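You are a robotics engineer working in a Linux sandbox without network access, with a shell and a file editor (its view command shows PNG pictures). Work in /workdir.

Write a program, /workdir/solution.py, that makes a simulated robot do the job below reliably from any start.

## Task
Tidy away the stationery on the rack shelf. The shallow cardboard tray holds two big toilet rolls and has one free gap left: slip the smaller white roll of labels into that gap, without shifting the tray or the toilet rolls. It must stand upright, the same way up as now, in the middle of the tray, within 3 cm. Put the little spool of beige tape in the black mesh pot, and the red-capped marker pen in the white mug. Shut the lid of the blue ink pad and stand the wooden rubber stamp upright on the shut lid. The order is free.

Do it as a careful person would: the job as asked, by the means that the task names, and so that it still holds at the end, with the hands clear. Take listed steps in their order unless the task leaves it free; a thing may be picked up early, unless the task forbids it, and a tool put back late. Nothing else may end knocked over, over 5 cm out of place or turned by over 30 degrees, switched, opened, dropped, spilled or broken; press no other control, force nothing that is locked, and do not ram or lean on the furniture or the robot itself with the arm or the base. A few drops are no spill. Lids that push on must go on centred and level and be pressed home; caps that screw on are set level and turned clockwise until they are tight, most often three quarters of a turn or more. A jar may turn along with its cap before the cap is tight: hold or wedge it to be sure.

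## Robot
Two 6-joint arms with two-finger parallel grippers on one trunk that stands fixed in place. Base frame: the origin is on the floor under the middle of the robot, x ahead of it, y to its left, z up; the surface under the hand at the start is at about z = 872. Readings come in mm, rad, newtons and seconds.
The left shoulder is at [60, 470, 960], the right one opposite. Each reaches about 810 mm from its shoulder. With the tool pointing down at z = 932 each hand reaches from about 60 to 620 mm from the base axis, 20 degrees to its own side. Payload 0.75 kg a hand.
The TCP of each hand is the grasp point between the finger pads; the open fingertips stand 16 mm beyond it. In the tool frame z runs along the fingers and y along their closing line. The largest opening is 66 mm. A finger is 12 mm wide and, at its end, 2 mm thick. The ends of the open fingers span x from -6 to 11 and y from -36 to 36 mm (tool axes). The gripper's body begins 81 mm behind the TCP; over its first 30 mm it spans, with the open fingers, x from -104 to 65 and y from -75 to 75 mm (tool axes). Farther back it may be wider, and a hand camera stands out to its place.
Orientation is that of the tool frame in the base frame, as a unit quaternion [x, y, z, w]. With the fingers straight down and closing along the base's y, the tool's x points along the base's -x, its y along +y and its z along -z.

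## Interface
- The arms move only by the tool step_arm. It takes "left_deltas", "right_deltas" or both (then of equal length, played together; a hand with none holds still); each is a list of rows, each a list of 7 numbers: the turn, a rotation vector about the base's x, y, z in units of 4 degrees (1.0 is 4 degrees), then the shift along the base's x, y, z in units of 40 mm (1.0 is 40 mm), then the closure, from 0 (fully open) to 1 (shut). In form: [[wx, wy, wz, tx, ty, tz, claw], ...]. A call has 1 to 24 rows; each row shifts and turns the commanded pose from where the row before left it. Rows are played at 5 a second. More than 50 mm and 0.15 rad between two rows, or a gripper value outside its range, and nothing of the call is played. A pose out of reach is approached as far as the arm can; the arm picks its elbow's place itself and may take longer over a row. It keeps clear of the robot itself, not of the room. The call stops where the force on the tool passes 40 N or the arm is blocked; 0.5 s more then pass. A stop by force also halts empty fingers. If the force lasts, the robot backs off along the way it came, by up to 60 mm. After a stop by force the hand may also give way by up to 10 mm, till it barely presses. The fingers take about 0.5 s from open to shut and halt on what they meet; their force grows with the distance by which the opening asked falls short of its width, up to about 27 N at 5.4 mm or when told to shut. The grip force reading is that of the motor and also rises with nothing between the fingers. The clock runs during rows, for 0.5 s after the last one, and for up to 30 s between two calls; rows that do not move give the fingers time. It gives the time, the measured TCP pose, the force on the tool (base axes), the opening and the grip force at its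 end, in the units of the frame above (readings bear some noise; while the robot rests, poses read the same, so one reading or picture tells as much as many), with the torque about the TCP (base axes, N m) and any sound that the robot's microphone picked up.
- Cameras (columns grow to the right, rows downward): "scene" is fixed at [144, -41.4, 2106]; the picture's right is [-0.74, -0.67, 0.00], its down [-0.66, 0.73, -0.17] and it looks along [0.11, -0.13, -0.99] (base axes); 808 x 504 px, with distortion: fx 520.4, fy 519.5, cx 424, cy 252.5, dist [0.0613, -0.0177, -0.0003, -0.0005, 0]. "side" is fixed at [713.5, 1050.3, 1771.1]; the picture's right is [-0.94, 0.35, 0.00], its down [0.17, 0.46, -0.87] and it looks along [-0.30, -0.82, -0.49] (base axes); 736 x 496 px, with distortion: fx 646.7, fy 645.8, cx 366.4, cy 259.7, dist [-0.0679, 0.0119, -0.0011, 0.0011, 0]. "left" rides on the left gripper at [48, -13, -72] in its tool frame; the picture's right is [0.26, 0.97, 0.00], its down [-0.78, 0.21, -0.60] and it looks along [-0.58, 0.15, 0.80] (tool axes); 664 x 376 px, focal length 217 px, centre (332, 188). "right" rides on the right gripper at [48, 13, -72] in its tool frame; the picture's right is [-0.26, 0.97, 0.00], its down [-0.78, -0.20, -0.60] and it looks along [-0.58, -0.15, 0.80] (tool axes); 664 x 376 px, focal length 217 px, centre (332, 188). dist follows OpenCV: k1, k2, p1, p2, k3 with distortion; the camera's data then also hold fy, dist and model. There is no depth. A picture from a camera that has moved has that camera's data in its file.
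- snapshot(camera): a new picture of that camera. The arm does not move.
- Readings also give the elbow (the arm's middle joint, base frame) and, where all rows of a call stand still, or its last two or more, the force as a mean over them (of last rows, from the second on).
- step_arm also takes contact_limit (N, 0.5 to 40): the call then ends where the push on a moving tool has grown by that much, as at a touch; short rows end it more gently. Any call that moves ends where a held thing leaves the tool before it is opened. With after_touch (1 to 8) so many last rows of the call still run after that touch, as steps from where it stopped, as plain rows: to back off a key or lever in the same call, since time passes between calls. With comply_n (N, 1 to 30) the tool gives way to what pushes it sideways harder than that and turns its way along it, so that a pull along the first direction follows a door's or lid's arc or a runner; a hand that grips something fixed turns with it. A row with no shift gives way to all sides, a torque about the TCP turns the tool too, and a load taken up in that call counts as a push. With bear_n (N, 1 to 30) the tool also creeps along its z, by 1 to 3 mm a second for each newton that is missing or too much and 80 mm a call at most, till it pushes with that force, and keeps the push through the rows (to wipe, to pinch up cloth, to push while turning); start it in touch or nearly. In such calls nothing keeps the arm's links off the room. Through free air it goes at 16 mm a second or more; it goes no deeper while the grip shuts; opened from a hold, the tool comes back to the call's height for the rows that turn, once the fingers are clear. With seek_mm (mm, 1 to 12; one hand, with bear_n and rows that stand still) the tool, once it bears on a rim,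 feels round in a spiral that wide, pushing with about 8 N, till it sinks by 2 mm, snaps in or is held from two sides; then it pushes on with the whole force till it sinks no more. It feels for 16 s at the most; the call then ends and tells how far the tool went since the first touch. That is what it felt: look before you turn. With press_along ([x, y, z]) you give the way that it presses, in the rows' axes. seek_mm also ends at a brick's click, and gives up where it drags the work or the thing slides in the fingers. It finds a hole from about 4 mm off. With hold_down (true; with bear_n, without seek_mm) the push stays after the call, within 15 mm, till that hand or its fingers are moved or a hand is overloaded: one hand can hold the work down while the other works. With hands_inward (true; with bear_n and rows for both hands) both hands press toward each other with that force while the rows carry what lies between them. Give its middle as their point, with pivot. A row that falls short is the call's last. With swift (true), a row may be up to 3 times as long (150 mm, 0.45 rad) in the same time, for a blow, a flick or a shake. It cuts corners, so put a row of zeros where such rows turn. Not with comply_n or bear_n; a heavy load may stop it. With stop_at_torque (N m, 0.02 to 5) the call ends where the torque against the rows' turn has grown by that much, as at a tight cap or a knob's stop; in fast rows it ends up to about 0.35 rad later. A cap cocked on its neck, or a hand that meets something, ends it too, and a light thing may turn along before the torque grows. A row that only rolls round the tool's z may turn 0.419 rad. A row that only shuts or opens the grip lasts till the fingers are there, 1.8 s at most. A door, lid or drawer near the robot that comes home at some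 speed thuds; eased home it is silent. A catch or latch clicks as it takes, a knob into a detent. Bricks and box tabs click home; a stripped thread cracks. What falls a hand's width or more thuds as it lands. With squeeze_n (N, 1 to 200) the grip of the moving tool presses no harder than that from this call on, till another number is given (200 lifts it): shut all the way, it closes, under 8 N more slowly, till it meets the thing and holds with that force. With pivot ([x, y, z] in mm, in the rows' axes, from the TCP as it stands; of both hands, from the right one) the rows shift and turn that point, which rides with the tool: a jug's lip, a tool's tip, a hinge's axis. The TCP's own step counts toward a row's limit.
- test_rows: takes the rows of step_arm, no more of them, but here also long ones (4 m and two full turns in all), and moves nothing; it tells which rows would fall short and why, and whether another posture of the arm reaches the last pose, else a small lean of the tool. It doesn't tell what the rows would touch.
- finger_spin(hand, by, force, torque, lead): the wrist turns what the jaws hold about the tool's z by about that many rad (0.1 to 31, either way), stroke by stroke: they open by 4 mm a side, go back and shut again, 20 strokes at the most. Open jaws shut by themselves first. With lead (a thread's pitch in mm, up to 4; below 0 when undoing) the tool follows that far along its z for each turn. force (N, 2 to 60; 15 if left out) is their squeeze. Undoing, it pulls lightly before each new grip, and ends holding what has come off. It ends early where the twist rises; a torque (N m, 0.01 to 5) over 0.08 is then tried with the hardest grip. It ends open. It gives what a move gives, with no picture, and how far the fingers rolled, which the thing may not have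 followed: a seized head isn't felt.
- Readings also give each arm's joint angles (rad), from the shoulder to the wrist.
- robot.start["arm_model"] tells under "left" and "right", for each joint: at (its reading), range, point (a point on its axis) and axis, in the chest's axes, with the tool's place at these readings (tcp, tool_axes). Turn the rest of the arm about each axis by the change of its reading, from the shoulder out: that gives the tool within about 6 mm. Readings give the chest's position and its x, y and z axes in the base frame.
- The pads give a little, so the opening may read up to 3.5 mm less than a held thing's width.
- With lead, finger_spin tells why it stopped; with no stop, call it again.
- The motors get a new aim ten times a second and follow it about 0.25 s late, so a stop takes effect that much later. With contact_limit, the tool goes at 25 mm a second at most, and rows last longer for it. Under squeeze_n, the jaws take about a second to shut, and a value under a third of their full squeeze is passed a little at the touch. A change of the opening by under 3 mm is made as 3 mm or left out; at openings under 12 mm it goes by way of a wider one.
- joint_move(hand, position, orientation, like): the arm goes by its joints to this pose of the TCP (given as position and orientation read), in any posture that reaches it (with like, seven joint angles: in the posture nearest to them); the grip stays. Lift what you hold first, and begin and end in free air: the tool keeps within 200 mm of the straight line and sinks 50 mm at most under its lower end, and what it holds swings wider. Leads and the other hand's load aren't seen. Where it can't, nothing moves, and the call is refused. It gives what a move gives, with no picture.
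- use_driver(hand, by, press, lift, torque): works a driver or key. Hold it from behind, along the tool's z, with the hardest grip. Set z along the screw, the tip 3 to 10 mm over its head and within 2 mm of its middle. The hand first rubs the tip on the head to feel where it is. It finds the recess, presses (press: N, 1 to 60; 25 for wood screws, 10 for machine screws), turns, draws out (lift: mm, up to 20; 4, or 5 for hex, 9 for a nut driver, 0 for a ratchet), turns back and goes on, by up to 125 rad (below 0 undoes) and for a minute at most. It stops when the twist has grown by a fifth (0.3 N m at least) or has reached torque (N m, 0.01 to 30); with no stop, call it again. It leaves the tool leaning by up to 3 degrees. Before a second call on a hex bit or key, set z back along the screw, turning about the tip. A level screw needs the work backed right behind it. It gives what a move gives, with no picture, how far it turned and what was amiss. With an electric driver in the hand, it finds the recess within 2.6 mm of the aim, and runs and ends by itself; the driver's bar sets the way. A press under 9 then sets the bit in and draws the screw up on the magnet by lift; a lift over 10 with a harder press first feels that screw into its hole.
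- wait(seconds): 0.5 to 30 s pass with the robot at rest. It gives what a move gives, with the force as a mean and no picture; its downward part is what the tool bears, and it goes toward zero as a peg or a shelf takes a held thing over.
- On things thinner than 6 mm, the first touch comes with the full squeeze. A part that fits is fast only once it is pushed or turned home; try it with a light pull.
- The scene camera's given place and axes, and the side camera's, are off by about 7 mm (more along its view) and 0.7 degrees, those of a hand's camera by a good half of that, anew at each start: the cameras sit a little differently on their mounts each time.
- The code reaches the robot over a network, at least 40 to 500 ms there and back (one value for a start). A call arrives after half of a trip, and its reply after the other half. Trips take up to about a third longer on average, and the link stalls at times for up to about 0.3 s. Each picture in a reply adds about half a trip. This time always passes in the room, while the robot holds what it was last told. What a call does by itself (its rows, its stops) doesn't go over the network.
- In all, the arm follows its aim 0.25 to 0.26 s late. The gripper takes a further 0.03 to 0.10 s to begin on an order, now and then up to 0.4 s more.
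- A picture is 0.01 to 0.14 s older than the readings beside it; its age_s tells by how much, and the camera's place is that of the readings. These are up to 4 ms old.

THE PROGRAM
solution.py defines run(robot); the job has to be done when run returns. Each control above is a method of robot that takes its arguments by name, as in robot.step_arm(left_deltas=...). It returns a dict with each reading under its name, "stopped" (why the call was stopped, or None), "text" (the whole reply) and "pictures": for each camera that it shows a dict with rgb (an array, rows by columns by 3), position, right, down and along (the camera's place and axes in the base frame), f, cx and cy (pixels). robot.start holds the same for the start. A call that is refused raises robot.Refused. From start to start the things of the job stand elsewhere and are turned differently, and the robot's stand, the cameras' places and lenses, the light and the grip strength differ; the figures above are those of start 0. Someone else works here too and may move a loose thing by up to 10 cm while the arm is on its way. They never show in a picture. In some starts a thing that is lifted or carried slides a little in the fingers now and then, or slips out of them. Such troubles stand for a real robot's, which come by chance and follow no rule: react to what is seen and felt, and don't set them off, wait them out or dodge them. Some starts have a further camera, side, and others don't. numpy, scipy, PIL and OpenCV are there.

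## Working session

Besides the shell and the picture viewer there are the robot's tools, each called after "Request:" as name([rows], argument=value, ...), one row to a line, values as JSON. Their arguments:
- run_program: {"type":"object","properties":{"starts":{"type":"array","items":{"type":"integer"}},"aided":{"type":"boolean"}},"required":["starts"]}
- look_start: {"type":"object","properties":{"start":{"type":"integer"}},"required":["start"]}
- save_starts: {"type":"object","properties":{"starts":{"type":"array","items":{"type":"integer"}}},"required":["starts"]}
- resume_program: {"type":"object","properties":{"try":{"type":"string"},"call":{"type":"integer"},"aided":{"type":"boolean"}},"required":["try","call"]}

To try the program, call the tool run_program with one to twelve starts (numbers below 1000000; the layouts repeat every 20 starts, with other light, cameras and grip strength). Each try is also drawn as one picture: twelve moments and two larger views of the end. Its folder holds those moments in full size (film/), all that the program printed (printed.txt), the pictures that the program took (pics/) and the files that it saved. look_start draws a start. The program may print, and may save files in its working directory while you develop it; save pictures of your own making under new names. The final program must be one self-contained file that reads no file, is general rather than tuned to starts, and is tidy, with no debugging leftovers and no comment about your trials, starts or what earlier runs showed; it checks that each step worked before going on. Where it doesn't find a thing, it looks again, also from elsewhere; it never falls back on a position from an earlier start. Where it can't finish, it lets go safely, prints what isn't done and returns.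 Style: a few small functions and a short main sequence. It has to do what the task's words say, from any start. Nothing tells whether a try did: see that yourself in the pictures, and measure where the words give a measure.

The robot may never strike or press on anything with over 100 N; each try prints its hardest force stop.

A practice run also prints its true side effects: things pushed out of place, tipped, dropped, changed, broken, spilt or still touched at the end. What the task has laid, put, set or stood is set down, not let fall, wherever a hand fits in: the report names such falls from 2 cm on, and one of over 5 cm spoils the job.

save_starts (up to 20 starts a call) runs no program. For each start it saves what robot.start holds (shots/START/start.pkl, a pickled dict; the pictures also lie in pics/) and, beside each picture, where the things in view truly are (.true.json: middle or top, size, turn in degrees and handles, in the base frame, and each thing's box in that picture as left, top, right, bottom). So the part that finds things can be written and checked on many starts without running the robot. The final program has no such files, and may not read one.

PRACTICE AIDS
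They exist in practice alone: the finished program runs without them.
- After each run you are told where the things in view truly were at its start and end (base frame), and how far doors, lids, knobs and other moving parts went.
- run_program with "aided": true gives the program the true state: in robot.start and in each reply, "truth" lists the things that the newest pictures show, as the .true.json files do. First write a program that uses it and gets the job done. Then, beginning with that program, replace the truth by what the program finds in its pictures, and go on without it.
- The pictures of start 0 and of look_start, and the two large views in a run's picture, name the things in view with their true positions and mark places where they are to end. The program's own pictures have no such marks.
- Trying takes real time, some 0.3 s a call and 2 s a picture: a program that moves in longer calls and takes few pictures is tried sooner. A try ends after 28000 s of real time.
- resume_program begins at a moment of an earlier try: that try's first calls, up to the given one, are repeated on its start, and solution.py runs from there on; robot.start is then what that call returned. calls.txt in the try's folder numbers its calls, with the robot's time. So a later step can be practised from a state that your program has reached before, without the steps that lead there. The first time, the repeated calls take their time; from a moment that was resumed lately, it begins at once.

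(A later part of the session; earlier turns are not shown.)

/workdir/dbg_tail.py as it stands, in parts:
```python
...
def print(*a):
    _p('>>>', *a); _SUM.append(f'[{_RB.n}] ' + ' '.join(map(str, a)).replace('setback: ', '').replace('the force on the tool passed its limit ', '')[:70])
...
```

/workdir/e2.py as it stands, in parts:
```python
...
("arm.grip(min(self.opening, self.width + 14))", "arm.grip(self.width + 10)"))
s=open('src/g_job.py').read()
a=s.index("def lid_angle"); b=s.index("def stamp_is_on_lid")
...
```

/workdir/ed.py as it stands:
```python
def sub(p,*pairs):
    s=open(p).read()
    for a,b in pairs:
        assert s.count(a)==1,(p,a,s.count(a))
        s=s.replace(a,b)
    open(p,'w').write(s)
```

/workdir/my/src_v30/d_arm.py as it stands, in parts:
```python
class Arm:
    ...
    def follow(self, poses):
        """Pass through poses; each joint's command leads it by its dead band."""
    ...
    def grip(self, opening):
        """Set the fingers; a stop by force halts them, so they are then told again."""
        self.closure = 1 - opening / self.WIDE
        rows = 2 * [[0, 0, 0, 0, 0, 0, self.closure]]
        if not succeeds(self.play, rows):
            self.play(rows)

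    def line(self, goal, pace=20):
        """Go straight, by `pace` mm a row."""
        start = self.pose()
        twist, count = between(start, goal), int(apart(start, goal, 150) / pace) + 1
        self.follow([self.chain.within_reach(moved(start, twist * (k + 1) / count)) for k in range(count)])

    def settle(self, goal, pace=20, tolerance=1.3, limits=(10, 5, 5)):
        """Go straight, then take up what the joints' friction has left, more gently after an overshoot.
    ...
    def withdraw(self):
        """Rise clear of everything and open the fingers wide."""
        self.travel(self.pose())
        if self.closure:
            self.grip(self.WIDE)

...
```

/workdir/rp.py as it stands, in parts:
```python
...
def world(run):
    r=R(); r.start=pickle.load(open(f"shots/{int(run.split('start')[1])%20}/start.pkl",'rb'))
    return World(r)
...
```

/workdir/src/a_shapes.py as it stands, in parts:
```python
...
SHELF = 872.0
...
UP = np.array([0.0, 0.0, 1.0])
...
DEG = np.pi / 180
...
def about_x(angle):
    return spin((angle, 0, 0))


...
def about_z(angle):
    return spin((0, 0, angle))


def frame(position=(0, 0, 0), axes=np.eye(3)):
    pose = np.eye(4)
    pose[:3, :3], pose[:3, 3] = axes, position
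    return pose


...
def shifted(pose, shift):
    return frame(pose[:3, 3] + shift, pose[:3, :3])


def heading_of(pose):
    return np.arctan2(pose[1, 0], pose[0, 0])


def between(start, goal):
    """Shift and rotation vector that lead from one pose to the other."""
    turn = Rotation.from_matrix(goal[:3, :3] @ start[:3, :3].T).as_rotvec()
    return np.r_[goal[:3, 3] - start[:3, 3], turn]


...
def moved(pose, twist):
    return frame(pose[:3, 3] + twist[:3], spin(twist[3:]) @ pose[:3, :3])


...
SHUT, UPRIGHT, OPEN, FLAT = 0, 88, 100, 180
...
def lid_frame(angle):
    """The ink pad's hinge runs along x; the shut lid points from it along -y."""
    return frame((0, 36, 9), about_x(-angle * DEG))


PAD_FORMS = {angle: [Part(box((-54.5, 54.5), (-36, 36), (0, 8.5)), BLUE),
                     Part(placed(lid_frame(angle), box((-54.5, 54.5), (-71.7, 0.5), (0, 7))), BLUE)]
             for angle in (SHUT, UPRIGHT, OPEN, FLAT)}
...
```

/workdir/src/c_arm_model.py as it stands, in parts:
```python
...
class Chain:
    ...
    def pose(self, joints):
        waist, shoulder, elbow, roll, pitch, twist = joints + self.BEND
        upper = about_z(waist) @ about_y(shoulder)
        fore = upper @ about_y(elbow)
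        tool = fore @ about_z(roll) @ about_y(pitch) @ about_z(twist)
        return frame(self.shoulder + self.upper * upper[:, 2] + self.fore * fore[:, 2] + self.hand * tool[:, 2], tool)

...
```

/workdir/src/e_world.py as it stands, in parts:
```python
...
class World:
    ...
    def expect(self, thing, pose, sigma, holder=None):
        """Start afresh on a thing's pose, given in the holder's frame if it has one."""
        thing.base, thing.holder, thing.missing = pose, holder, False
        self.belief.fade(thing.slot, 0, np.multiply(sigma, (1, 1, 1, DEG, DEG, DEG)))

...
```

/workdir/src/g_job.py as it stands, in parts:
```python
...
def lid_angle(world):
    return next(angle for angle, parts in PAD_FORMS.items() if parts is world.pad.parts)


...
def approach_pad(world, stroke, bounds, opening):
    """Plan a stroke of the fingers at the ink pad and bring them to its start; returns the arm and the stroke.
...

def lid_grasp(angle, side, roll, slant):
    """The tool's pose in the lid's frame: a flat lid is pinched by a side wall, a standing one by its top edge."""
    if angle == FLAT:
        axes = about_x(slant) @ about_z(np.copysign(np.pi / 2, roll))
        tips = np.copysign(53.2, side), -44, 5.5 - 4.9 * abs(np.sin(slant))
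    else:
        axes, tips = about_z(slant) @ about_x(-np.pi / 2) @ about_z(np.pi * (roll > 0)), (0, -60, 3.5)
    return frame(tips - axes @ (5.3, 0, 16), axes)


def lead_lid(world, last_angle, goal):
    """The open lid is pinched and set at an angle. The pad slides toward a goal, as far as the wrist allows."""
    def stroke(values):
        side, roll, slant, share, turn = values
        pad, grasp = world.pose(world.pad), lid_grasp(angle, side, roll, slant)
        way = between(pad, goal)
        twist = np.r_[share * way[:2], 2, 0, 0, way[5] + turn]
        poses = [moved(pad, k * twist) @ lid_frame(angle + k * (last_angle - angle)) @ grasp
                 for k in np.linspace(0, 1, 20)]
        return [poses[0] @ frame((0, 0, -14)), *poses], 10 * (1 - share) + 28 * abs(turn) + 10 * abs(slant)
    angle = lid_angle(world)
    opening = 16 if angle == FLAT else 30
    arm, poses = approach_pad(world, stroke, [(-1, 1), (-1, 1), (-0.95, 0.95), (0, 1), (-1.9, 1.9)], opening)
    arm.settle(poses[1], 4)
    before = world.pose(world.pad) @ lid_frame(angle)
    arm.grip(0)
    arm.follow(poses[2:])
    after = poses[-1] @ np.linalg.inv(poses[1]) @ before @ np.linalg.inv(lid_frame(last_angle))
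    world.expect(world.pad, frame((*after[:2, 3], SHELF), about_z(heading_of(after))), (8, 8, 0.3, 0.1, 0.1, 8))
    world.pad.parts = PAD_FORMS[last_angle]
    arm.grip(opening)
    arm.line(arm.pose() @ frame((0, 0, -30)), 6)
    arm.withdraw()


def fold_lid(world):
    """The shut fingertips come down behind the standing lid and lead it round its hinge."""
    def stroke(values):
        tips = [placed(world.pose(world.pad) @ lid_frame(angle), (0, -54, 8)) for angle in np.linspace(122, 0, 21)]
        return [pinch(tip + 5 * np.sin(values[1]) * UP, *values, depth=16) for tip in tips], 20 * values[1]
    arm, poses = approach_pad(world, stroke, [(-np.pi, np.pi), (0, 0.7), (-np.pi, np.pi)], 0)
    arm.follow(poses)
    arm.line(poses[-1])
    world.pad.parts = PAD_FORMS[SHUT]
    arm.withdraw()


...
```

Request:
run_program(starts=[104,105,107,109,111,112,116,117], aided=true)

```text
start 104: the program ran to its end; ended at 450 s after 151 calls; force stops 0; side effects: none; picture: runs/046_start104/film.png
truly, at the start (base frame, mm): label roll middle [282.0, -330.0, 898.0], turned -145.0 degrees; delivery tray top [473.0, -306.0, 876.0], turned -91.0 degrees; tape roll on its spool middle [292.0, -196.0, 893.0], turned 164.0 degrees; pen pot middle [556.0, -24.0, 921.0], turned 170.0 degrees; marker pen middle [399.0, -560.0, 881.0], turned 138.0 degrees; mug middle [560.0, -551.0, 919.0], turned -36.0 degrees; ink pad lid middle [390.0, 105.0, 916.0], turned to 100.2 degrees (shut 0.0, open 180.0); rubber stamp middle [392.0, -70.0, 911.0], turned 170.0 degrees; ink pad middle [428.0, 74.0, 879.0], turned 50.0 degrees; toilet roll middle [472.0, -396.0, 925.0], turned -91.0 degrees; toilet roll middle [474.0, -216.0, 925.0], turned -91.0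 degrees; cardboard tray middle [473.0, -306.0, 887.0], turned -91.0 degrees; day pad pack middle [660.0, -290.0, 914.0], turned -87.0 degrees
truly, at the end (base frame, mm): label roll middle [282.0, -330.0, 898.0], turned -145.0 degrees; delivery tray top [473.0, -306.0, 876.0], turned -91.0 degrees; tape roll on its spool middle [292.0, -196.0, 893.0], turned 164.0 degrees; pen pot middle [556.0, -24.0, 921.0], turned 170.0 degrees; marker pen middle [399.0, -560.0, 881.0], turned 138.0 degrees; mug middle [560.0, -551.0, 919.0], turned -36.0 degrees; ink pad lid middle [382.0, 109.0, 875.0], turned to 180.0 degrees (shut 0.0, open 180.0); rubber stamp middle [392.0, -70.0, 911.0], turned 170.0 degrees; ink pad middle [438.0, 63.0, 879.0], turned 51.0 degrees; toilet roll middle [472.0, -396.0, 925.0], turned -91.0 degrees; family pad pack middle [619.0, 246.0, 924.0], turned -93.0 degrees; night pad pack middle [675.0, 49.0, 912.0], turned -87.0 degrees; toilet roll middle [474.0, -216.0, 925.0], turned -91.0 degrees; cardboard tray middle [473.0, -306.0, 887.0], turned -91.0 degrees; long pad pack middle [659.0, -146.0, 913.0], turned -92.0 degrees; family pad pack middle [701.0, 247.0, 924.0], turned -92.0 degrees
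truly, parts that move: ink pad lid turns from 0 (shut) to 180 (open) degrees: 100.2 at the start, 94.2 to 180 on the way, 180 at the end
[27] 180 180 428 74 50; [51] 180 180 420 63 -25; [73] 100 95 417 71 -33; [91] 180 180 439 63 51; [110] 180 180 414 53 -27; [131] 100 94 417 69 -33; [149] 180 180 438 63 51; [151] the lid is not shut; [151] False | real 843

start 105: the program ran to its end; ended at 438 s after 130 calls; force stops 0; side effects: none; picture: runs/046_start105/film.png
truly, at the start (base frame, mm): label roll middle [320.0, -336.0, 898.0], turned -107.0 degrees; delivery tray top [470.0, -289.0, 876.0], turned -90.0 degrees; tape roll on its spool middle [326.0, -239.0, 893.0], turned -180.0 degrees; pen pot middle [562.0, -16.0, 921.0], turned 169.0 degrees; marker pen middle [338.0, -511.0, 881.0], turned -5.0 degrees; mug middle [535.0, -562.0, 919.0], turned -22.0 degrees; ink pad lid middle [383.0, 26.0, 916.0], turned to 100.2 degrees (shut 0.0, open 180.0); rubber stamp middle [285.0, -150.0, 911.0], turned -88.0 degrees; ink pad middle [364.0, 72.0, 879.0], turned -158.0 degrees; toilet roll middle [470.0, -379.0, 925.0], turned -90.0 degrees; toilet roll middle [470.0, -199.0, 925.0], turned -90.0 degrees; cardboard tray middle [470.0, -289.0, 887.0], turned -90.0 degrees
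truly, at the end (base frame, mm): label roll middle [320.0, -336.0, 898.0], turned -107.0 degrees; delivery tray top [470.0, -289.0, 876.0], turned -90.0 degrees; tape roll on its spool middle [326.0, -239.0, 893.0], turned -180.0 degrees; pen pot middle [562.0, -16.0, 921.0], turned 169.0 degrees; marker pen middle [338.0, -511.0, 881.0], turned -5.0 degrees; mug middle [535.0, -562.0, 919.0], turned -22.0 degrees; ink pad lid middle [365.0, 67.0, 887.0], turned to -0.0 degrees (shut 0.0, open 180.0); rubber stamp middle [285.0, -150.0, 911.0], turned -88.0 degrees; ink pad middle [365.0, 67.0, 879.0], turned -171.0 degrees; toilet roll middle [470.0, -199.0, 925.0], turned -90.0 degrees; toilet roll middle [470.0, -379.0, 925.0], turned -90.0 degrees; night pad pack middle [675.0, 49.0, 912.0], turned -87.0 degrees; family pad pack middle [619.0, 246.0, 924.0], turned -93.0 degrees; long pad pack middle [659.0, -146.0, 913.0], turned -92.0 degrees; cardboard tray middle [470.0, -289.0, 887.0], turned -90.0 degrees; night pad pack middle [741.0, 41.0, 912.0], turned -89.0 degrees
truly, parts that move: ink pad lid turns from 0 (shut) to 180 (open) degrees: 100.2 at the start, -0 to 180 on the way, -0 at the end; bench scale tare button slides from 0 (shut) to 2 (open) mm: -0 at the start, -0 to -0 on the way, -0 at the end
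[31] 180 180 364 72 -158; [53] 88 90 364 70 -84; [74] 180 180 357 87 -158; [91] 180 180 368 69 179; [111] 100 100 366 67 -172; [128] 0 0 365 67 -171; [130] True | real 797

start 107: the program ran to its end; ended at 234 s after 80 calls; force stops 0; side effects: none; picture: runs/046_start107/film.png
truly, at the start (base frame, mm): label roll middle [273.0, -349.0, 898.0], turned 161.0 degrees; delivery tray top [470.0, -320.0, 876.0], turned -90.0 degrees; tape roll on its spool middle [265.0, -257.0, 893.0], turned 32.0 degrees; pen pot middle [541.0, -103.0, 921.0], turned -80.0 degrees; marker pen middle [359.0, -388.0, 881.0], turned -94.0 degrees; mug middle [452.0, -538.0, 919.0], turned -176.0 degrees; ink pad lid middle [490.0, 91.0, 916.0], turned to 100.2 degrees (shut 0.0, open 180.0); rubber stamp middle [397.0, -76.0, 911.0], turned 51.0 degrees; ink pad middle [460.0, 52.0, 879.0], turned -37.0 degrees; toilet roll middle [470.0, -230.0, 925.0], turned -90.0 degrees; toilet roll middle [470.0, -410.0, 925.0], turned -90.0 degrees; cardboard tray middle [470.0, -320.0, 887.0], turned -90.0 degrees; day pad pack middle [660.0, -320.0, 914.0], turned -87.0 degrees; long pad pack middle [659.0, -177.0, 913.0], turned -92.0 degrees
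truly, at the end (base frame, mm): label roll middle [273.0, -349.0, 898.0], turned 161.0 degrees; delivery tray top [470.0, -320.0, 876.0], turned -90.0 degrees; tape roll on its spool middle [265.0, -257.0, 893.0], turned 32.0 degrees; pen pot middle [541.0, -103.0, 921.0], turned -80.0 degrees; marker pen middle [359.0, -388.0, 881.0], turned -94.0 degrees; mug middle [452.0, -538.0, 919.0], turned -176.0 degrees; ink pad lid middle [450.0, 65.0, 887.0], turned to -0.0 degrees (shut 0.0, open 180.0); rubber stamp middle [397.0, -76.0, 911.0], turned 51.0 degrees; ink pad middle [450.0, 65.0, 879.0], turned -38.0 degrees; family pad pack middle [619.0, 215.0, 924.0], turned -93.0 degrees; night pad pack middle [675.0, 18.0, 912.0], turned -87.0 degrees; toilet roll middle [470.0, -410.0, 925.0], turned -90.0 degrees; toilet roll middle [470.0, -230.0, 925.0], turned -90.0 degrees; family pad pack middle [701.0, 216.0, 924.0], turned -91.0 degrees; night pad pack middle [741.0, 10.0, 912.0], turned -89.0 degrees; long pad pack middle [659.0, -177.0, 913.0], turned -92.0 degrees
truly, parts that move: ink pad lid turns from 0 (shut) to 180 (open) degrees: 100.2 at the start, -0 to 180 on the way, -0 at the end
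[24] 180 180 460 52 -37; [44] 180 180 421 159 -37; [63] 100 102 452 66 -37; [78] 0 0 450 65 -38; [80] True | real 615

start 109: the program ran to its end; ended at 299 s after 95 calls; force stops 0; side effects: none; picture: runs/046_start109/film.png
truly, at the start (base frame, mm): label roll middle [351.0, -288.0, 898.0], turned 152.0 degrees; delivery tray top [488.0, -250.0, 876.0], turned -90.0 degrees; tape roll on its spool middle [292.0, -182.0, 893.0], turned -174.0 degrees; pen pot middle [536.0, -17.0, 921.0], turned -125.0 degrees; marker pen middle [312.0, -447.0, 881.0], turned -171.0 degrees; mug middle [476.0, -497.0, 919.0], turned 29.0 degrees; ink pad lid middle [379.0, -1.0, 916.0], turned to 100.2 degrees (shut 0.0, open 180.0); rubber stamp middle [244.0, 1.0, 911.0], turned -93.0 degrees; ink pad middle [355.0, 42.0, 879.0], turned -151.0 degrees; toilet roll middle [488.0, -340.0, 925.0], turned -90.0 degrees; toilet roll middle [488.0, -160.0, 925.0], turned -90.0 degrees; cardboard tray middle [488.0, -250.0, 887.0], turned -90.0 degrees; day pad pack middle [678.0, -250.0, 914.0], turned -87.0 degrees; family pad pack middle [637.0, 285.0, 924.0], turned -93.0 degrees
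truly, at the end (base frame, mm): label roll middle [351.0, -288.0, 898.0], turned 152.0 degrees; delivery tray top [488.0, -250.0, 876.0], turned -90.0 degrees; tape roll on its spool middle [292.0, -182.0, 893.0], turned -174.0 degrees; pen pot middle [536.0, -17.0, 921.0], turned -125.0 degrees; marker pen middle [312.0, -447.0, 881.0], turned -171.0 degrees; mug middle [476.0, -497.0, 919.0], turned 29.0 degrees; ink pad lid middle [354.0, 46.0, 887.0], turned to -0.0 degrees (shut 0.0, open 180.0); rubber stamp middle [244.0, 1.0, 911.0], turned -93.0 degrees; ink pad middle [354.0, 46.0, 879.0], turned -153.0 degrees; toilet roll middle [488.0, -160.0, 925.0], turned -90.0 degrees; toilet roll middle [488.0, -340.0, 925.0], turned -90.0 degrees; night pad pack middle [693.0, 88.0, 912.0], turned -87.0 degrees; cardboard tray middle [488.0, -250.0, 887.0], turned -90.0 degrees; family pad pack middle [637.0, 285.0, 924.0], turned -93.0 degrees; long pad pack middle [677.0, -106.0, 913.0], turned -92.0 degrees; night pad pack middle [759.0, 80.0, 912.0], turned -89.0 degrees
truly, parts that move: ink pad lid turns from 0 (shut) to 180 (open) degrees: 100.2 at the start, -0 to 180 on the way, -0 at the end; bench scale tare button slides from 0 (shut) to 2 (open) mm: -0 at the start, -0 to -0 on the way, -0 at the end; scanner power switch turns from -10 (shut) to 10 (open) degrees: -10 at the start, -10 to -10 on the way, -10 at the end
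[32] 180 180 355 42 -151; [54] 100 98 347 47 -124; [75] 100 94 354 45 -153; [93] 0 0 354 46 -153; [95] True | real 645

start 111: the program ran to its end; ended at 397 s after 139 calls; force stops 0; side effects: none; picture: runs/046_start111/film.png
truly, at the start (base frame, mm): label roll middle [288.0, -326.0, 898.0], turned -5.0 degrees; delivery tray top [470.0, -287.0, 876.0], turned -90.0 degrees; tape roll on its spool middle [279.0, -206.0, 893.0], turned 46.0 degrees; pen pot middle [554.0, -54.0, 921.0], turned -63.0 degrees; marker pen middle [386.0, -529.0, 881.0], turned -160.0 degrees; mug middle [630.0, -514.0, 919.0], turned 95.0 degrees; ink pad lid middle [464.0, 118.0, 916.0], turned to 100.2 degrees (shut 0.0, open 180.0); rubber stamp middle [340.0, -110.0, 911.0], turned -168.0 degrees; ink pad middle [510.0, 137.0, 879.0], turned 112.0 degrees; toilet roll middle [470.0, -197.0, 925.0], turned -90.0 degrees; toilet roll middle [470.0, -377.0, 925.0], turned -90.0 degrees; cardboard tray middle [470.0, -287.0, 887.0], turned -90.0 degrees; day pad pack middle [660.0, -288.0, 914.0], turned -87.0 degrees
truly, at the end (base frame, mm): label roll middle [288.0, -326.0, 898.0], turned -5.0 degrees; delivery tray top [470.0, -287.0, 876.0], turned -90.0 degrees; tape roll on its spool middle [279.0, -206.0, 893.0], turned 46.0 degrees; pen pot middle [554.0, -54.0, 921.0], turned -63.0 degrees; marker pen middle [386.0, -529.0, 881.0], turned -160.0 degrees; mug middle [630.0, -514.0, 919.0], turned 95.0 degrees; ink pad lid middle [526.0, 135.0, 887.0], turned to -0.0 degrees (shut 0.0, open 180.0); rubber stamp middle [340.0, -110.0, 911.0], turned -168.0 degrees; ink pad middle [526.0, 135.0, 879.0], turned 110.0 degrees; family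 pad pack middle [619.0, 248.0, 924.0], turned -93.0 degrees; night pad pack middle [675.0, 51.0, 912.0], turned -87.0 degrees; family pad pack middle [701.0, 249.0, 924.0], turned -92.0 degrees; night pad pack middle [741.0, 42.0, 912.0], turned -89.0 degrees; toilet roll middle [470.0, -377.0, 925.0], turned -90.0 degrees; family pad pack middle [783.0, 249.0, 925.0], turned -92.0 degrees; night pad pack middle [807.0, 50.0, 913.0], turned -89.0 degrees
truly, parts that move: ink pad lid turns from 0 (shut) to 180 (open) degrees: 100.2 at the start, -0 to 180 on the way, -0 at the end; bench scale tare button slides from 0 (shut) to 2 (open) mm: -0 at the start, -0 to -0 on the way, -0 at the end
[45] 180 180 510 137 112; [67] 180 180 514 156 -173; [84] 180 180 459 234 -173; [103] 100 102 502 173 168; [122] 100 102 526 134 110; [138] 0 0 526 135 110; [139] True | real 793

start 112: the program ran to its end; ended at 259 s after 80 calls; force stops 0; side effects: none; picture: runs/046_start112/film.png
truly, at the start (base frame, mm): label roll middle [308.0, -351.0, 898.0], turned 34.0 degrees; delivery tray top [484.0, -316.0, 876.0], turned -90.0 degrees; tape roll on its spool middle [262.0, -215.0, 893.0], turned -155.0 degrees; pen pot middle [545.0, -57.0, 921.0], turned 105.0 degrees; marker pen middle [362.0, -638.0, 881.0], turned 87.0 degrees; mug middle [558.0, -643.0, 919.0], turned -46.0 degrees; ink pad lid middle [482.0, 62.0, 916.0], turned to 100.2 degrees (shut 0.0, open 180.0); rubber stamp middle [291.0, -40.0, 911.0], turned 164.0 degrees; ink pad middle [478.0, 111.0, 879.0], turned -175.0 degrees; toilet roll middle [485.0, -226.0, 925.0], turned -90.0 degrees; toilet roll middle [483.0, -406.0, 925.0], turned -90.0 degrees; cardboard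 tray middle [484.0, -316.0, 887.0], turned -90.0 degrees
truly, at the end (base frame, mm): label roll middle [308.0, -351.0, 898.0], turned 34.0 degrees; delivery tray top [484.0, -316.0, 876.0], turned -90.0 degrees; tape roll on its spool middle [262.0, -215.0, 893.0], turned -155.0 degrees; pen pot middle [545.0, -57.0, 921.0], turned 105.0 degrees; marker pen middle [362.0, -638.0, 881.0], turned 87.0 degrees; mug middle [558.0, -643.0, 919.0], turned -46.0 degrees; ink pad lid middle [478.0, 115.0, 887.0], turned to -0.0 degrees (shut 0.0, open 180.0); rubber stamp middle [291.0, -40.0, 911.0], turned 164.0 degrees; ink pad middle [478.0, 115.0, 879.0], turned -174.0 degrees; family pad pack middle [619.0, 233.0, 924.0], turned -93.0 degrees; night pad pack middle [675.0, 36.0, 912.0], turned -87.0 degrees; family pad pack middle [701.0, 235.0, 924.0], turned -91.0 degrees; toilet roll middle [483.0, -406.0, 925.0], turned -90.0 degrees; night pad pack middle [741.0, 28.0, 912.0], turned -89.0 degrees; family pad pack middle [783.0, 235.0, 925.0], turned -92.0 degrees; long pad pack middle [659.0, -158.0, 913.0], turned -92.0 degrees
truly, parts that move: ink pad lid turns from 0 (shut) to 180 (open) degrees: 100.2 at the start, -0 to 180 on the way, -0 at the end
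[28] 180 180 478 111 -175; [45] 180 180 431 199 -175; [63] 88 92 478 115 -174; [78] 0 0 478 115 -174; [80] True | real 663

start 116: the program ran to its end; ended at 270 s after 86 calls; force stops 0; side effects: none; picture: runs/046_start116/film.png
truly, at the start (base frame, mm): label roll middle [295.0, -281.0, 898.0], turned 67.0 degrees; delivery tray top [448.0, -250.0, 876.0], turned -90.0 degrees; tape roll on its spool middle [283.0, -173.0, 893.0], turned -163.0 degrees; pen pot middle [528.0, -30.0, 921.0], turned -90.0 degrees; marker pen middle [324.0, -415.0, 881.0], turned 96.0 degrees; mug middle [583.0, -497.0, 919.0], turned 142.0 degrees; ink pad lid middle [478.0, 80.0, 916.0], turned to 100.2 degrees (shut 0.0, open 180.0); rubber stamp middle [288.0, 33.0, 911.0], turned 76.0 degrees; ink pad middle [430.0, 90.0, 879.0], turned -101.0 degrees; toilet roll middle [448.0, -160.0, 925.0], turned -90.0 degrees; toilet roll middle [448.0, -340.0, 925.0], turned -90.0 degrees; cardboard tray middle [448.0, -250.0, 887.0], turned -90.0 degrees; family pad pack middle [597.0, 285.0, 924.0], turned -93.0 degrees; day pad pack middle [638.0, -251.0, 914.0], turned -87.0 degrees
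truly, at the end (base frame, mm): label roll middle [295.0, -281.0, 898.0], turned 67.0 degrees; delivery tray top [448.0, -250.0, 876.0], turned -90.0 degrees; tape roll on its spool middle [283.0, -173.0, 893.0], turned -163.0 degrees; pen pot middle [528.0, -30.0, 921.0], turned -90.0 degrees; marker pen middle [324.0, -415.0, 881.0], turned 96.0 degrees; mug middle [583.0, -497.0, 919.0], turned 142.0 degrees; ink pad lid middle [413.0, 112.0, 887.0], turned to -0.0 degrees (shut 0.0, open 180.0); rubber stamp middle [288.0, 33.0, 911.0], turned 76.0 degrees; ink pad middle [413.0, 112.0, 879.0], turned -107.0 degrees; family pad pack middle [597.0, 285.0, 924.0], turned -93.0 degrees; night pad pack middle [653.0, 88.0, 912.0], turned -87.0 degrees; toilet roll middle [448.0, -160.0, 925.0], turned -90.0 degrees; toilet roll middle [448.0, -340.0, 925.0], turned -90.0 degrees; night pad pack middle [719.0, 79.0, 912.0], turned -89.0 degrees; long pad pack middle [637.0, -106.0, 913.0], turned -92.0 degrees; family pad pack middle [679.0, 286.0, 924.0], turned -92.0 degrees
truly, parts that move: ink pad lid turns from 0 (shut) to 180 (open) degrees: 100.2 at the start, -0 to 180 on the way, -0 at the end; bench scale tare button slides from 0 (shut) to 2 (open) mm: -0 at the start, -0 to -0 on the way, -0 at the end; scanner power switch turns from -10 (shut) to 10 (open) degrees: -10 at the start, -10 to -10 on the way, -10 at the end
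[29] 180 180 431 90 -101; [51] 180 180 400 183 -101; [70] 88 91 414 112 -107; [85] 0 0 413 112 -107; [86] True | real 686

start 117: the program ran to its end; ended at 312 s after 99 calls; force stops 0; side effects: none; picture: runs/046_start117/film.png
truly, at the start (base frame, mm): label roll middle [330.0, -280.0, 898.0], turned -90.0 degrees; delivery tray top [470.0, -250.0, 876.0], turned -90.0 degrees; tape roll on its spool middle [320.0, -180.0, 893.0], turned -90.0 degrees; pen pot middle [550.0, -30.0, 921.0], turned -90.0 degrees; marker pen middle [340.0, -450.0, 881.0], turned -90.0 degrees; mug middle [510.0, -508.0, 919.0], turned -90.0 degrees; ink pad lid middle [433.0, 30.0, 916.0], turned to 100.2 degrees (shut 0.0, open 180.0); rubber stamp middle [300.0, -80.0, 911.0], turned -90.0 degrees; ink pad middle [384.0, 30.0, 879.0], turned -90.0 degrees; toilet roll middle [470.0, -340.0, 925.0], turned -90.0 degrees; toilet roll middle [470.0, -160.0, 925.0], turned -90.0 degrees; cardboard tray middle [470.0, -250.0, 887.0], turned -90.0 degrees; day pad pack middle [660.0, -250.0, 914.0], turned -87.0 degrees; family pad pack middle [619.0, 285.0, 924.0], turned -93.0 degrees
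truly, at the end (base frame, mm): label roll middle [330.0, -280.0, 898.0], turned -90.0 degrees; delivery tray top [470.0, -250.0, 876.0], turned -90.0 degrees; tape roll on its spool middle [320.0, -180.0, 893.0], turned -90.0 degrees; pen pot middle [550.0, -30.0, 921.0], turned -90.0 degrees; marker pen middle [340.0, -450.0, 881.0], turned -90.0 degrees; mug middle [510.0, -508.0, 919.0], turned -90.0 degrees; ink pad lid middle [379.0, 34.0, 887.0], turned to -0.0 degrees (shut 0.0, open 180.0); rubber stamp middle [300.0, -80.0, 911.0], turned -90.0 degrees; ink pad middle [379.0, 34.0, 879.0], turned -89.0 degrees; toilet roll middle [470.0, -160.0, 925.0], turned -90.0 degrees; toilet roll middle [470.0, -340.0, 925.0], turned -90.0 degrees; night pad pack middle [675.0, 88.0, 912.0], turned -87.0 degrees; cardboard tray middle [470.0, -250.0, 887.0], turned -90.0 degrees; long pad pack middle [659.0, -106.0, 913.0], turned -92.0 degrees; family pad pack middle [619.0, 285.0, 924.0], turned -93.0 degrees; long pad pack middle [714.0, -107.0, 913.0], turned -93.0 degrees
truly, parts that move: ink pad lid turns from 0 (shut) to 180 (open) degrees: 100.2 at the start, -0 to 180 on the way, -0 at the end
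[25] 180 180 384 30 -90; [47] 180 180 359 139 -90; [65] 88 91 371 83 -89; [80] 0 0 372 81 -89; [99] True | real 719
```

```bash
cd /workdir && export OMP_NUM_THREADS=1 && cat /tmp/pb4_1.txt | cut -c1-170; python - <<'E'
import pickle,numpy as np
for run,a,b in (('046_start104',73,91),('046_start105',53,74)):
    st,L=pickle.load(open(f'runs/{run}/log.pkl','rb')); print(run)
    for n in range(a,b+1):
        k,arg,r=L[n-1]; T={t['name']:t for t in r.get('truth') or []}
        lid=T.get('ink pad lid',{}).get('now'); pad=T.get('ink pad',{})
        if k=='step': print(n,len(arg['left_deltas']),round(arg['left_deltas'][-1][6],2),np.round(r['left_position']),r['left_grip_width'],np.round(r['left_wrist_force']),lid,pad.get('centre'),pad.get('yaw'),pad.get('tilt'),[l for l in r['text'].split('\n') if 'sound' in l or 'thud' in l])
        else: print(n,'snap',lid,pad.get('centre'),pad.get('yaw'))
E
```

```text
0 [424.  32.] 75 180>88 22 [-0.5  1.   0.2] | fold [ 0. -1. 13.]
1 [431.  99.] 170 180>88 16 [-0.1  1.   0. ] | fold [ 0. -1.  0.]
2 [430. 189.] 169 180>88 8 [-0.2  1.  -0. ] | fold [ 0.  0. -1.]
3 [353. 181.] -123 180>88 11 [-0.2  1.   0. ] | fold [-1.  0.  0.]
4 [476. 123.] 66 180>88 57 [-0.6  1.  -1.4] | 88>88 4 [-0.1  1.   0. ] | fold [0. 0. 0.]
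5 [300.  -5.] 179 180>88 35 [-0.1  0.3  0.5] | 88>88 8 [ 0.5  1.  -0. ] | fold [-1. -1. -1.]
6 [419.  17.] -11 180>88 39 [-0.5  1.  -0.9] | 88>88 4 [-0.1  1.   0. ] | fold [ 0. -1.  0.]
7 [453. -22.] -61 180>88 none[3147, 1164] | 180>180 20 [0.5 1.  0. ] | 180>88 35 [-0.1  0.7 -0. ] | fold [-14.  13.  -1.]
8 [359.  83.] -153 180>88 none[118, 258] | 180>180 5 [0.1 1.  0. ] | 180>88 21 [-0.2  1.   0.3] | fold [ 0.  0. 16.]
9 [316. 112.] -169 180>88 26 [-0.1  1.  -0.1] | fold [-1.  0. -8.]
10 [361. 166.] 174 180>88 8 [-0.2  1.  -0. ] | fold [-2. -1. -1.]
11 [462.  63.] 90 180>88 35 [-0.7  0.4  0.2] | fold [-28. -42.  13.]
046_start104
73 snap 95.2 [417.0, 71.0, 879.0] -33.0
74 6 0.0 [ 450.  116. 1069.] 66.0 [-3.  2. -9.] 95.2 [417.0, 71.0, 879.0] -33.0 0 []
75 2 0.55 [ 450.  116. 1069.] 30.0 [ 19. -16.   8.] 95.2 [417.0, 71.0, 879.0] -33.0 0 []
76 6 0.55 [ 452.  116. 1018.] 30.0 [0. 1. 5.] 95.2 [417.0, 71.0, 879.0] -33.0 0 []
77 snap 95.2 [417.0, 71.0, 879.0] -33.0
78 4 0.55 [447. 113. 990.] 30.0 [ 23. -19.   5.] 95.2 [417.0, 71.0, 879.0] -33.0 0 []
79 snap 95.2 [417.0, 71.0, 879.0] -33.0
80 4 0.55 [447. 112. 961.] 30.0 [ 17. -15.   4.] 95.2 [417.0, 71.0, 879.0] -33.0 0 []
81 snap 95.2 [417.0, 71.0, 879.0] -33.0
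82 5 0.55 [447. 111. 953.] 30.0 [ 3. -2.  6.] 95.2 [417.0, 71.0, 879.0] -33.0 0 []
83 3 0.55 [446. 110. 949.] 30.0 [ 2. -2.  6.] 95.2 [417.0, 71.0, 879.0] -33.0 0 []
84 2 1.0 [446. 110. 948.] 5.5 [ 2. -3.  6.] 111.6 [410.0, 60.0, 881.0] -33.0 3 []
85 20 1.0 [398.  98. 954.] 5.0 [-15.  18.  -5.] 106.6 [438.0, 64.0, 882.0] 51.0 4 []
86 2 0.55 [398.  98. 953.] 30.0 [-13.  17.  -4.] 112.3 [439.0, 63.0, 879.0] 51.0 0 []
87 6 0.55 [398.  96. 981.] 30.0 [-16.  17.  -7.] 180.0 [439.0, 63.0, 879.0] 51.0 0 []
88 3 0.55 [ 398.   96. 1011.] 30.0 [-17.  21.  -9.] 180.0 [439.0, 63.0, 879.0] 51.0 0 []
89 2 0.0 [ 398.   96. 1012.] 66.0 [-16.  20.  -9.] 180.0 [439.0, 63.0, 879.0] 51.0 0 []
90 9 0.0 [ 403.   76. 1037.] 66.0 [-18.  22. -12.] 180.0 [439.0, 63.0, 879.0] 51.0 0 []
91 snap 180.0 [439.0, 63.0, 879.0] 51.0
046_start105
53 snap 90.0 [364.0, 70.0, 879.0] -84.0
54 16 0.0 [ 402.   79. 1084.] 65.7 [ 5. -7.  0.] 90.0 [364.0, 70.0, 879.0] -84.0 0 []
55 2 0.55 [ 402.   79. 1087.] 29.7 [ 4. -6. -2.] 90.0 [364.0, 70.0, 879.0] -84.0 0 []
56 7 0.55 [ 396.   78. 1025.] 29.7 [ 5. -4.  8.] 90.0 [364.0, 70.0, 879.0] -84.0 0 []
57 2 0.55 [ 397.   77. 1028.] 29.7 [ 12. -15.   3.] 90.0 [364.0, 70.0, 879.0] -84.0 0 []
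58 snap 90.0 [364.0, 70.0, 879.0] -84.0
59 4 0.55 [400.  76. 999.] 29.7 [ 4. -6.  7.] 90.0 [364.0, 70.0, 879.0] -84.0 0 []
60 snap 90.0 [364.0, 70.0, 879.0] -84.0
61 4 0.55 [402.  76. 973.] 29.7 [ 2. -4.  7.] 90.0 [364.0, 70.0, 879.0] -84.0 0 []
62 snap 90.0 [364.0, 70.0, 879.0] -84.0
63 6 0.55 [400.  75. 952.] 29.7 [ 16. -18.   3.] 90.0 [364.0, 70.0, 879.0] -84.0 0 []
64 2 0.55 [400.  77. 952.] 29.7 [  9. -10.  -3.] 90.0 [364.0, 70.0, 879.0] -84.0 0 []
65 2 0.55 [400.  77. 957.] 29.7 [ 12. -14.   0.] 90.0 [364.0, 70.0, 879.0] -84.0 0 []
66 2 1.0 [400.  76. 957.] 6.4 [ 16. -17.   2.] 91.8 [361.0, 69.0, 879.0] -84.0 0 []
67 20 1.0 [384.  33. 956.] 5.7 [-13.  17.   0.] 108.5 [357.0, 88.0, 882.0] -158.0 3 []
68 2 0.55 [384.  33. 956.] 29.7 [-0.  2.  1.] 115.3 [357.0, 87.0, 879.0] -158.0 0 []
69 6 0.55 [382.  35. 987.] 29.7 [-18.  22.  -8.] 180.0 [357.0, 87.0, 879.0] -158.0 0 []
70 3 0.55 [ 384.   33. 1018.] 29.7 [ -6.   8. -10.] 180.0 [357.0, 87.0, 879.0] -158.0 0 []
71 2 0.55 [ 383.   34. 1010.] 29.7 [ 22. -27.  10.] 180.0 [357.0, 87.0, 879.0] -158.0 0 []
72 2 0.0 [ 383.   34. 1010.] 65.7 [ 20. -25.   7.] 180.0 [357.0, 87.0, 879.0] -158.0 0 []
73 6 0.0 [ 345.   68. 1077.] 65.7 [ 18. -24.  10.] 180.0 [357.0, 87.0, 879.0] -158.0 0 []
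74 snap 180.0 [357.0, 87.0, 879.0] -158.0
```

```bash
cd /workdir && export OMP_NUM_THREADS=1 && pkill -f pb4.py; tail -n +13 /tmp/pb4_1.txt | cut -c1-170; python - <<'E'
from ed import sub
sub('src/g_job.py',("about_z(slant) @ about_x(-np.pi / 2) @ about_z(np.pi * (roll > 0)), (0, -60, 3.5)","about_z(slant) @ about_x(-72 * DEG) @ about_z(np.pi * (roll > 0)), (0, -60, 5.5)"),
("""        poses = [moved(pad, k * twist) @ lid_frame(angle + k * (last_angle - angle)) @ grasp
""","""        poses = [moved(pad, k * twist) @ lid_frame(angle + k * (last_angle - sag - angle)) @ grasp
"""),("""    angle = lid_angle(world)
    opening = 16 if""","""    angle, sag = lid_angle(world), 8
    opening = 16 if"""))
E
./build.sh dbg; timeout 560 python pb4.py "[4,5,6,9,11,15,16,17]" -1
```

```text
12 [419. 107.] -157 180>88 none[863, 383] | 180>180 5 [0.2 1.  0. ] | 180>88 10 [-0.2  1.  -0. ] | fold [-1.  0. -1.]
13 [491. 114.] 110 180>88 14 [-0.6  1.   0. ] | fold [0. 0. 0.]
1490 solution.py
4 [428.  74.] 51 180>88 none[1699, 372] | 180>180 2 [-0.  1.  0.] | 180>88 none[3289, 155] | 180>180 2 [0. 1. 0.] | 180>88 51 [-0.4  0.  -1. ] | 88>88 10 [-0.   0.5  0. ] | fold [-33.  93.   0.]
5 [364.  71.] -158 180>88 66 [-0.3  1.   1.4] | 88>88 4 [-0.  1. -0.] | fold [ 0.  0. -1.]
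6 [367.  23.] 11 180>88 43 [-0.5  1.  -0.9] | 88>88 10 [ 0.  1. -0.] | fold [ 0.  0. -1.]
9 [355.  42.] -151 180>88 none[429, 2128] | 180>180 11 [0.2 1.  0. ] | 180>88 36 [-0.3  1.  -0.5] | 88>88 4 [ 0.  1. -0.] | fold [-1.  0. -1.]
11 [510. 137.] 112 180>88 51 [-0.6  1.   1.2] | 88>88 29 [0.5 1.  0.6] | 88>88 29 [0.4 1.  0.5] | 88>88 29 [0.5 1.  0.6] | 88>88 29 [0.4 1.  0.5] | 88>88 29 [0.5 1.  0.6]
15 [359.  72.] -155 180>88 83 [-0.7  1.   1.1] | 88>88 4 [-0.  1.  0.] | fold [0. 0. 0.]
16 [430.  90.] -101 180>88 none[3914, 2835] | 180>180 10 [ 0.4  1.  -0. ] | 180>88 none[3937, 258] | 180>180 3 [0. 1. 0.] | 180>88 none[5499, 702] | 180>180 3 [ 0.  1. -0.] | 180>88 none[391] | 180>180 3 [ 0.  1. -0.] | 180>88 52 [-0.2  0.7  0. ] | fold [-30.  80.   0.]
17 [384.  30.] -90 180>88 none[2574, 1066] | 180>180 5 [ 0.1  1.  -0. ] | 180>88 none[3095, 169] | 180>180 3 [0. 1. 0.] | 180>88 none[5390, 259] | 180>180 3 [-0.  1.  0.] | 180>88 none[146] | 180>180 3 [ 0.  1. -0.] | 180>88 37 [-0.2  1.  -0. ] | fold [-1.  1. -1.]
```

```bash
cd /workdir && export OMP_NUM_THREADS=1 && cat > my/d5.py <<'E'
import pickle,numpy as np,glob,sys
from scipy.spatial.transform import Rotation as Ro
for f in sorted(sum([glob.glob(f'runs/{p}/log.pkl') for p in sys.argv[1:]],[])):
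    st,L=pickle.load(open(f,'rb'))
    def tr(n):
        T={t['name']:t for t in L[n][2].get('truth') or []}; p=T.get('ink pad',{}); return f"{T.get('ink pad lid',{}).get('now',-1):.0f}/t{p.get('tilt')}/z{p.get('centre',[0,0,0])[2]-879:.0f}"
    for n,(k,arg,r) in enumerate(L):
        side='left' if k=='step' and 'left_deltas' in arg else 'right'
        if k=='step' and len(arg[side+'_deltas'])==2 and arg[side+'_deltas'][0][6]==1 and 1<r[side+'_grip_width']<9:
            m=n+1
            while L[m][0]=='step' and L[m][1][side+'_deltas'][-1][6]==1: m+=1
            print(f[5:17],n+1,'w',r[side+'_grip_width'],L[m-1][2][side+'_grip_width'],'before',tr(n-1),'grip',tr(n),'end',tr(m-1),'open',tr(m),'back',tr(m+1),tr(m+2))
E
python my/d5.py "046_*" "018_*" "019_*"
```

```text
018_start8/l 35 w 2.1 2.1 before 180/t0/z0 grip 180/t0/z0 end 102/t0/z0 open 102/t0/z0 back 102/t0/z0 102/t0/z0
019_start1/l 46 w 2.1 2.0 before 180/t0/z0 grip 180/t0/z0 end 98/t0/z0 open 98/t0/z0 back 98/t0/z0 98/t0/z0
019_start15/ 39 w 2.1 1.9 before 180/t0/z0 grip 180/t0/z0 end 96/t0/z0 open 98/t0/z0 back 98/t0/z0 98/t0/z0
019_start15/ 59 w 1.9 1.9 before 102/t0/z0 grip 102/t0/z0 end 94/t0/z0 open 94/t0/z0 back 94/t0/z0 94/t0/z0
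019_start6/l 40 w 2.0 2.0 before 180/t0/z0 grip 180/t0/z0 end 114/t0/z0 open 180/t0/z0 back 180/t0/z0 180/t0/z0
019_start6/l 60 w 2.0 2.0 before 180/t0/z0 grip 180/t0/z0 end 108/t0/z0 open 138/t0/z0 back 180/t0/z0 180/t0/z0
019_start6/l 81 w 2.0 2.0 before 180/t0/z0 grip 180/t0/z0 end 95/t0/z0 open 96/t0/z0 back 96/t0/z0 96/t0/z0
019_start6/l 102 w 2.0 2.0 before 101/t0/z0 grip 101/t0/z0 end 94/t2/z2 open 98/t0/z0 back 98/t0/z0 98/t0/z0
046_start104 43 w 2.2 1.9 before 180/t0/z0 grip 180/t0/z0 end 108/t0/z0 open 114/t0/z0 back 180/t0/z0 180/t0/z0
046_start104 65 w 2.2 2.2 before 180/t0/z0 grip 180/t0/z0 end 95/t0/z0 open 95/t0/z0 back 95/t0/z0 95/t0/z0
046_start104 84 w 5.5 5.0 before 95/t0/z0 grip 112/t3/z2 end 107/t4/z3 open 112/t0/z0 back 180/t0/z0 180/t0/z0
046_start104 102 w 2.2 2.2 before 180/t0/z0 grip 180/t0/z0 end 119/t0/z0 open 180/t0/z0 back 180/t0/z0 180/t0/z0
046_start104 124 w 2.2 2.2 before 180/t0/z0 grip 180/t0/z0 end 94/t0/z0 open 94/t0/z0 back 94/t0/z0 94/t0/z0
046_start104 142 w 4.3 4.3 before 94/t0/z0 grip 115/t3/z2 end 109/t8/z6 open 110/t0/z0 back 180/t0/z0 180/t0/z0
046_start105 44 w 2.1 2.0 before 180/t0/z0 grip 180/t0/z0 end 90/t0/z0 open 90/t0/z0 back 90/t0/z0 90/t0/z0
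046_start105 66 w 6.4 5.7 before 90/t0/z0 grip 92/t0/z0 end 108/t3/z3 open 115/t0/z0 back 180/t0/z0 180/t0/z0
046_start105 84 w 2.0 2.0 before 180/t0/z0 grip 180/t0/z0 end 96/t6/z4 open 137/t0/z0 back 180/t0/z0 180/t0/z0
046_start105 104 w 2.0 2.0 before 180/t0/z0 grip 180/t0/z0 end 95/t5/z3 open 100/t0/z0 back 100/t0/z0 100/t0/z0
046_start107 37 w 2.1 2.1 before 180/t0/z0 grip 180/t0/z0 end 180/t1/z1 open 180/t0/z0 back 180/t0/z0 180/t0/z0
046_start107 56 w 2.1 2.1 before 180/t0/z0 grip 180/t0/z0 end 102/t0/z0 open 102/t0/z0 back 102/t0/z0 102/t0/z0
046_start109 46 w 1.9 1.9 before 180/t0/z0 grip 180/t0/z0 end 98/t0/z0 open 98/t0/z0 back 98/t0/z0 98/t0/z0
046_start109 67 w 6.1 6.0 before 98/t0/z0 grip 104/t1/z1 end 93/t2/z1 open 94/t0/z0 back 94/t0/z0 94/t0/z0
046_start111 60 w 2.1 2.1 before 180/t0/z0 grip 180/t0/z0 end 111/t0/z0 open 180/t0/z0 back 180/t0/z0 180/t0/z0
046_start111 77 w 2.1 2.1 before 180/t0/z0 grip 180/t0/z0 end 180/t0/z0 open 180/t0/z0 back 180/t0/z0 180/t0/z0
046_start111 96 w 2.1 2.1 before 180/t0/z0 grip 180/t0/z0 end 102/t0/z0 open 102/t0/z0 back 102/t0/z0 102/t0/z0
046_start111 115 w 6.3 6.3 before 102/t0/z0 grip 105/t0/z1 end 98/t2/z1 open 102/t0/z0 back 102/t0/z0 102/t0/z0
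046_start112 38 w 2.0 2.0 before 180/t0/z0 grip 180/t0/z0 end 180/t0/z0 open 180/t0/z0 back 180/t0/z0 180/t0/z0
046_start112 55 w 2.0 2.0 before 180/t0/z0 grip 180/t1/z1 end 90/t1/z1 open 92/t0/z0 back 92/t0/z0 92/t0/z0
046_start116 44 w 2.1 2.1 before 180/t0/z0 grip 180/t0/z0 end 180/t0/z0 open 180/t0/z0 back 180/t0/z0 180/t0/z0
046_start116 62 w 2.1 2.1 before 180/t0/z0 grip 180/t1/z1 end 91/t0/z0 open 91/t0/z0 back 91/t0/z0 91/t0/z0
046_start117 38 w 2.0 2.0 before 180/t0/z0 grip 180/t0/z0 end 180/t0/z0 open 180/t0/z0 back 180/t0/z0 180/t0/z0
046_start117 58 w 2.0 2.0 before 180/t0/z0 grip 180/t1/z1 end 91/t0/z0 open 91/t0/z0 back 91/t0/z0 91/t0/z0
```

```bash
cd /workdir && export OMP_NUM_THREADS=1 && python - <<'E'
s=open('src/g_job.py').read()
a,b=s.index('def lid_grasp'),s.index('def fold_lid')
s=s[:a]+'''def lid_grasp(angle, side, roll, slant):
    """The tool's pose in the lid's frame: a flat lid is pinched by a side wall, a standing one by its top edge."""
    if angle == FLAT:
        axes = about_x(slant) @ about_z(np.copysign(np.pi / 2, roll))
        tips = np.copysign(53.2, side), -44, 5.5 - 4.9 * abs(np.sin(slant))
    else:
        axes, tips = about_z(slant) @ about_x(-np.pi / 2) @ about_z(np.pi * (roll > 0)), (0, -60, 3.5)
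    return frame(tips - axes @ (5.3, 0, 16), axes)


def lead_lid(world, last_angle, goal):
    """The open lid is pinched and set at an angle, while the pad slides toward a goal as far as the wrist allows.

    The hinge is kept just off the shelf, or the pinch would twist. The fingers leave toward the lid's inside."""
    def stroke(values):
        side, roll, slant, share, turn = values
        pad, grasp = world.pose(world.pad), lid_grasp(angle, side, roll, slant)
        way = between(pad, goal)
        twist = np.r_[share * way[:2], 0, 0, 0, way[5] + turn]
        path = [moved(pad, k * twist) @ lid_frame(angle + k * (last_angle - angle)) @ grasp
                for k in np.linspace(0, 1, 19)]
        poses = [path[0] @ frame((0, 0, -14)), *(shifted(pose, min(2 * i, 6) * UP) for i, pose in enumerate(path))]
        return [*poses, path[-1]], 10 * (1 - share) + 28 * abs(turn) + 10 * abs(slant)
    angle = lid_angle(world)
    opening, leeway = (16, 1.9) if angle == FLAT else (30, 0.3)
    arm, poses = approach_pad(world, stroke, [(-1, 1), (-1, 1), (-0.95, 0.95), (0, 1), (-leeway, leeway)], opening)
    arm.settle(poses[1], 4)
    lid = poses[-1] @ np.linalg.inv(poses[1]) @ world.pose(world.pad) @ lid_frame(angle)
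    arm.grip(0)
    arm.follow(poses[2:])
    pad = lid @ np.linalg.inv(lid_frame(last_angle))
    world.expect(world.pad, frame((*pad[:2, 3], SHELF), about_z(heading_of(pad))), (8, 8, 0.3, 0.1, 0.1, 8))
    world.pad.parts = PAD_FORMS[last_angle]
    arm.grip(opening)
    arm.line(shifted(poses[-1], -20 * lid[:3, 2]), 5)
    arm.withdraw()


'''+s[b:]
open('src/g_job.py','w').write(s)
E
./build.sh dbg
```

```text
1493 solution.py
```

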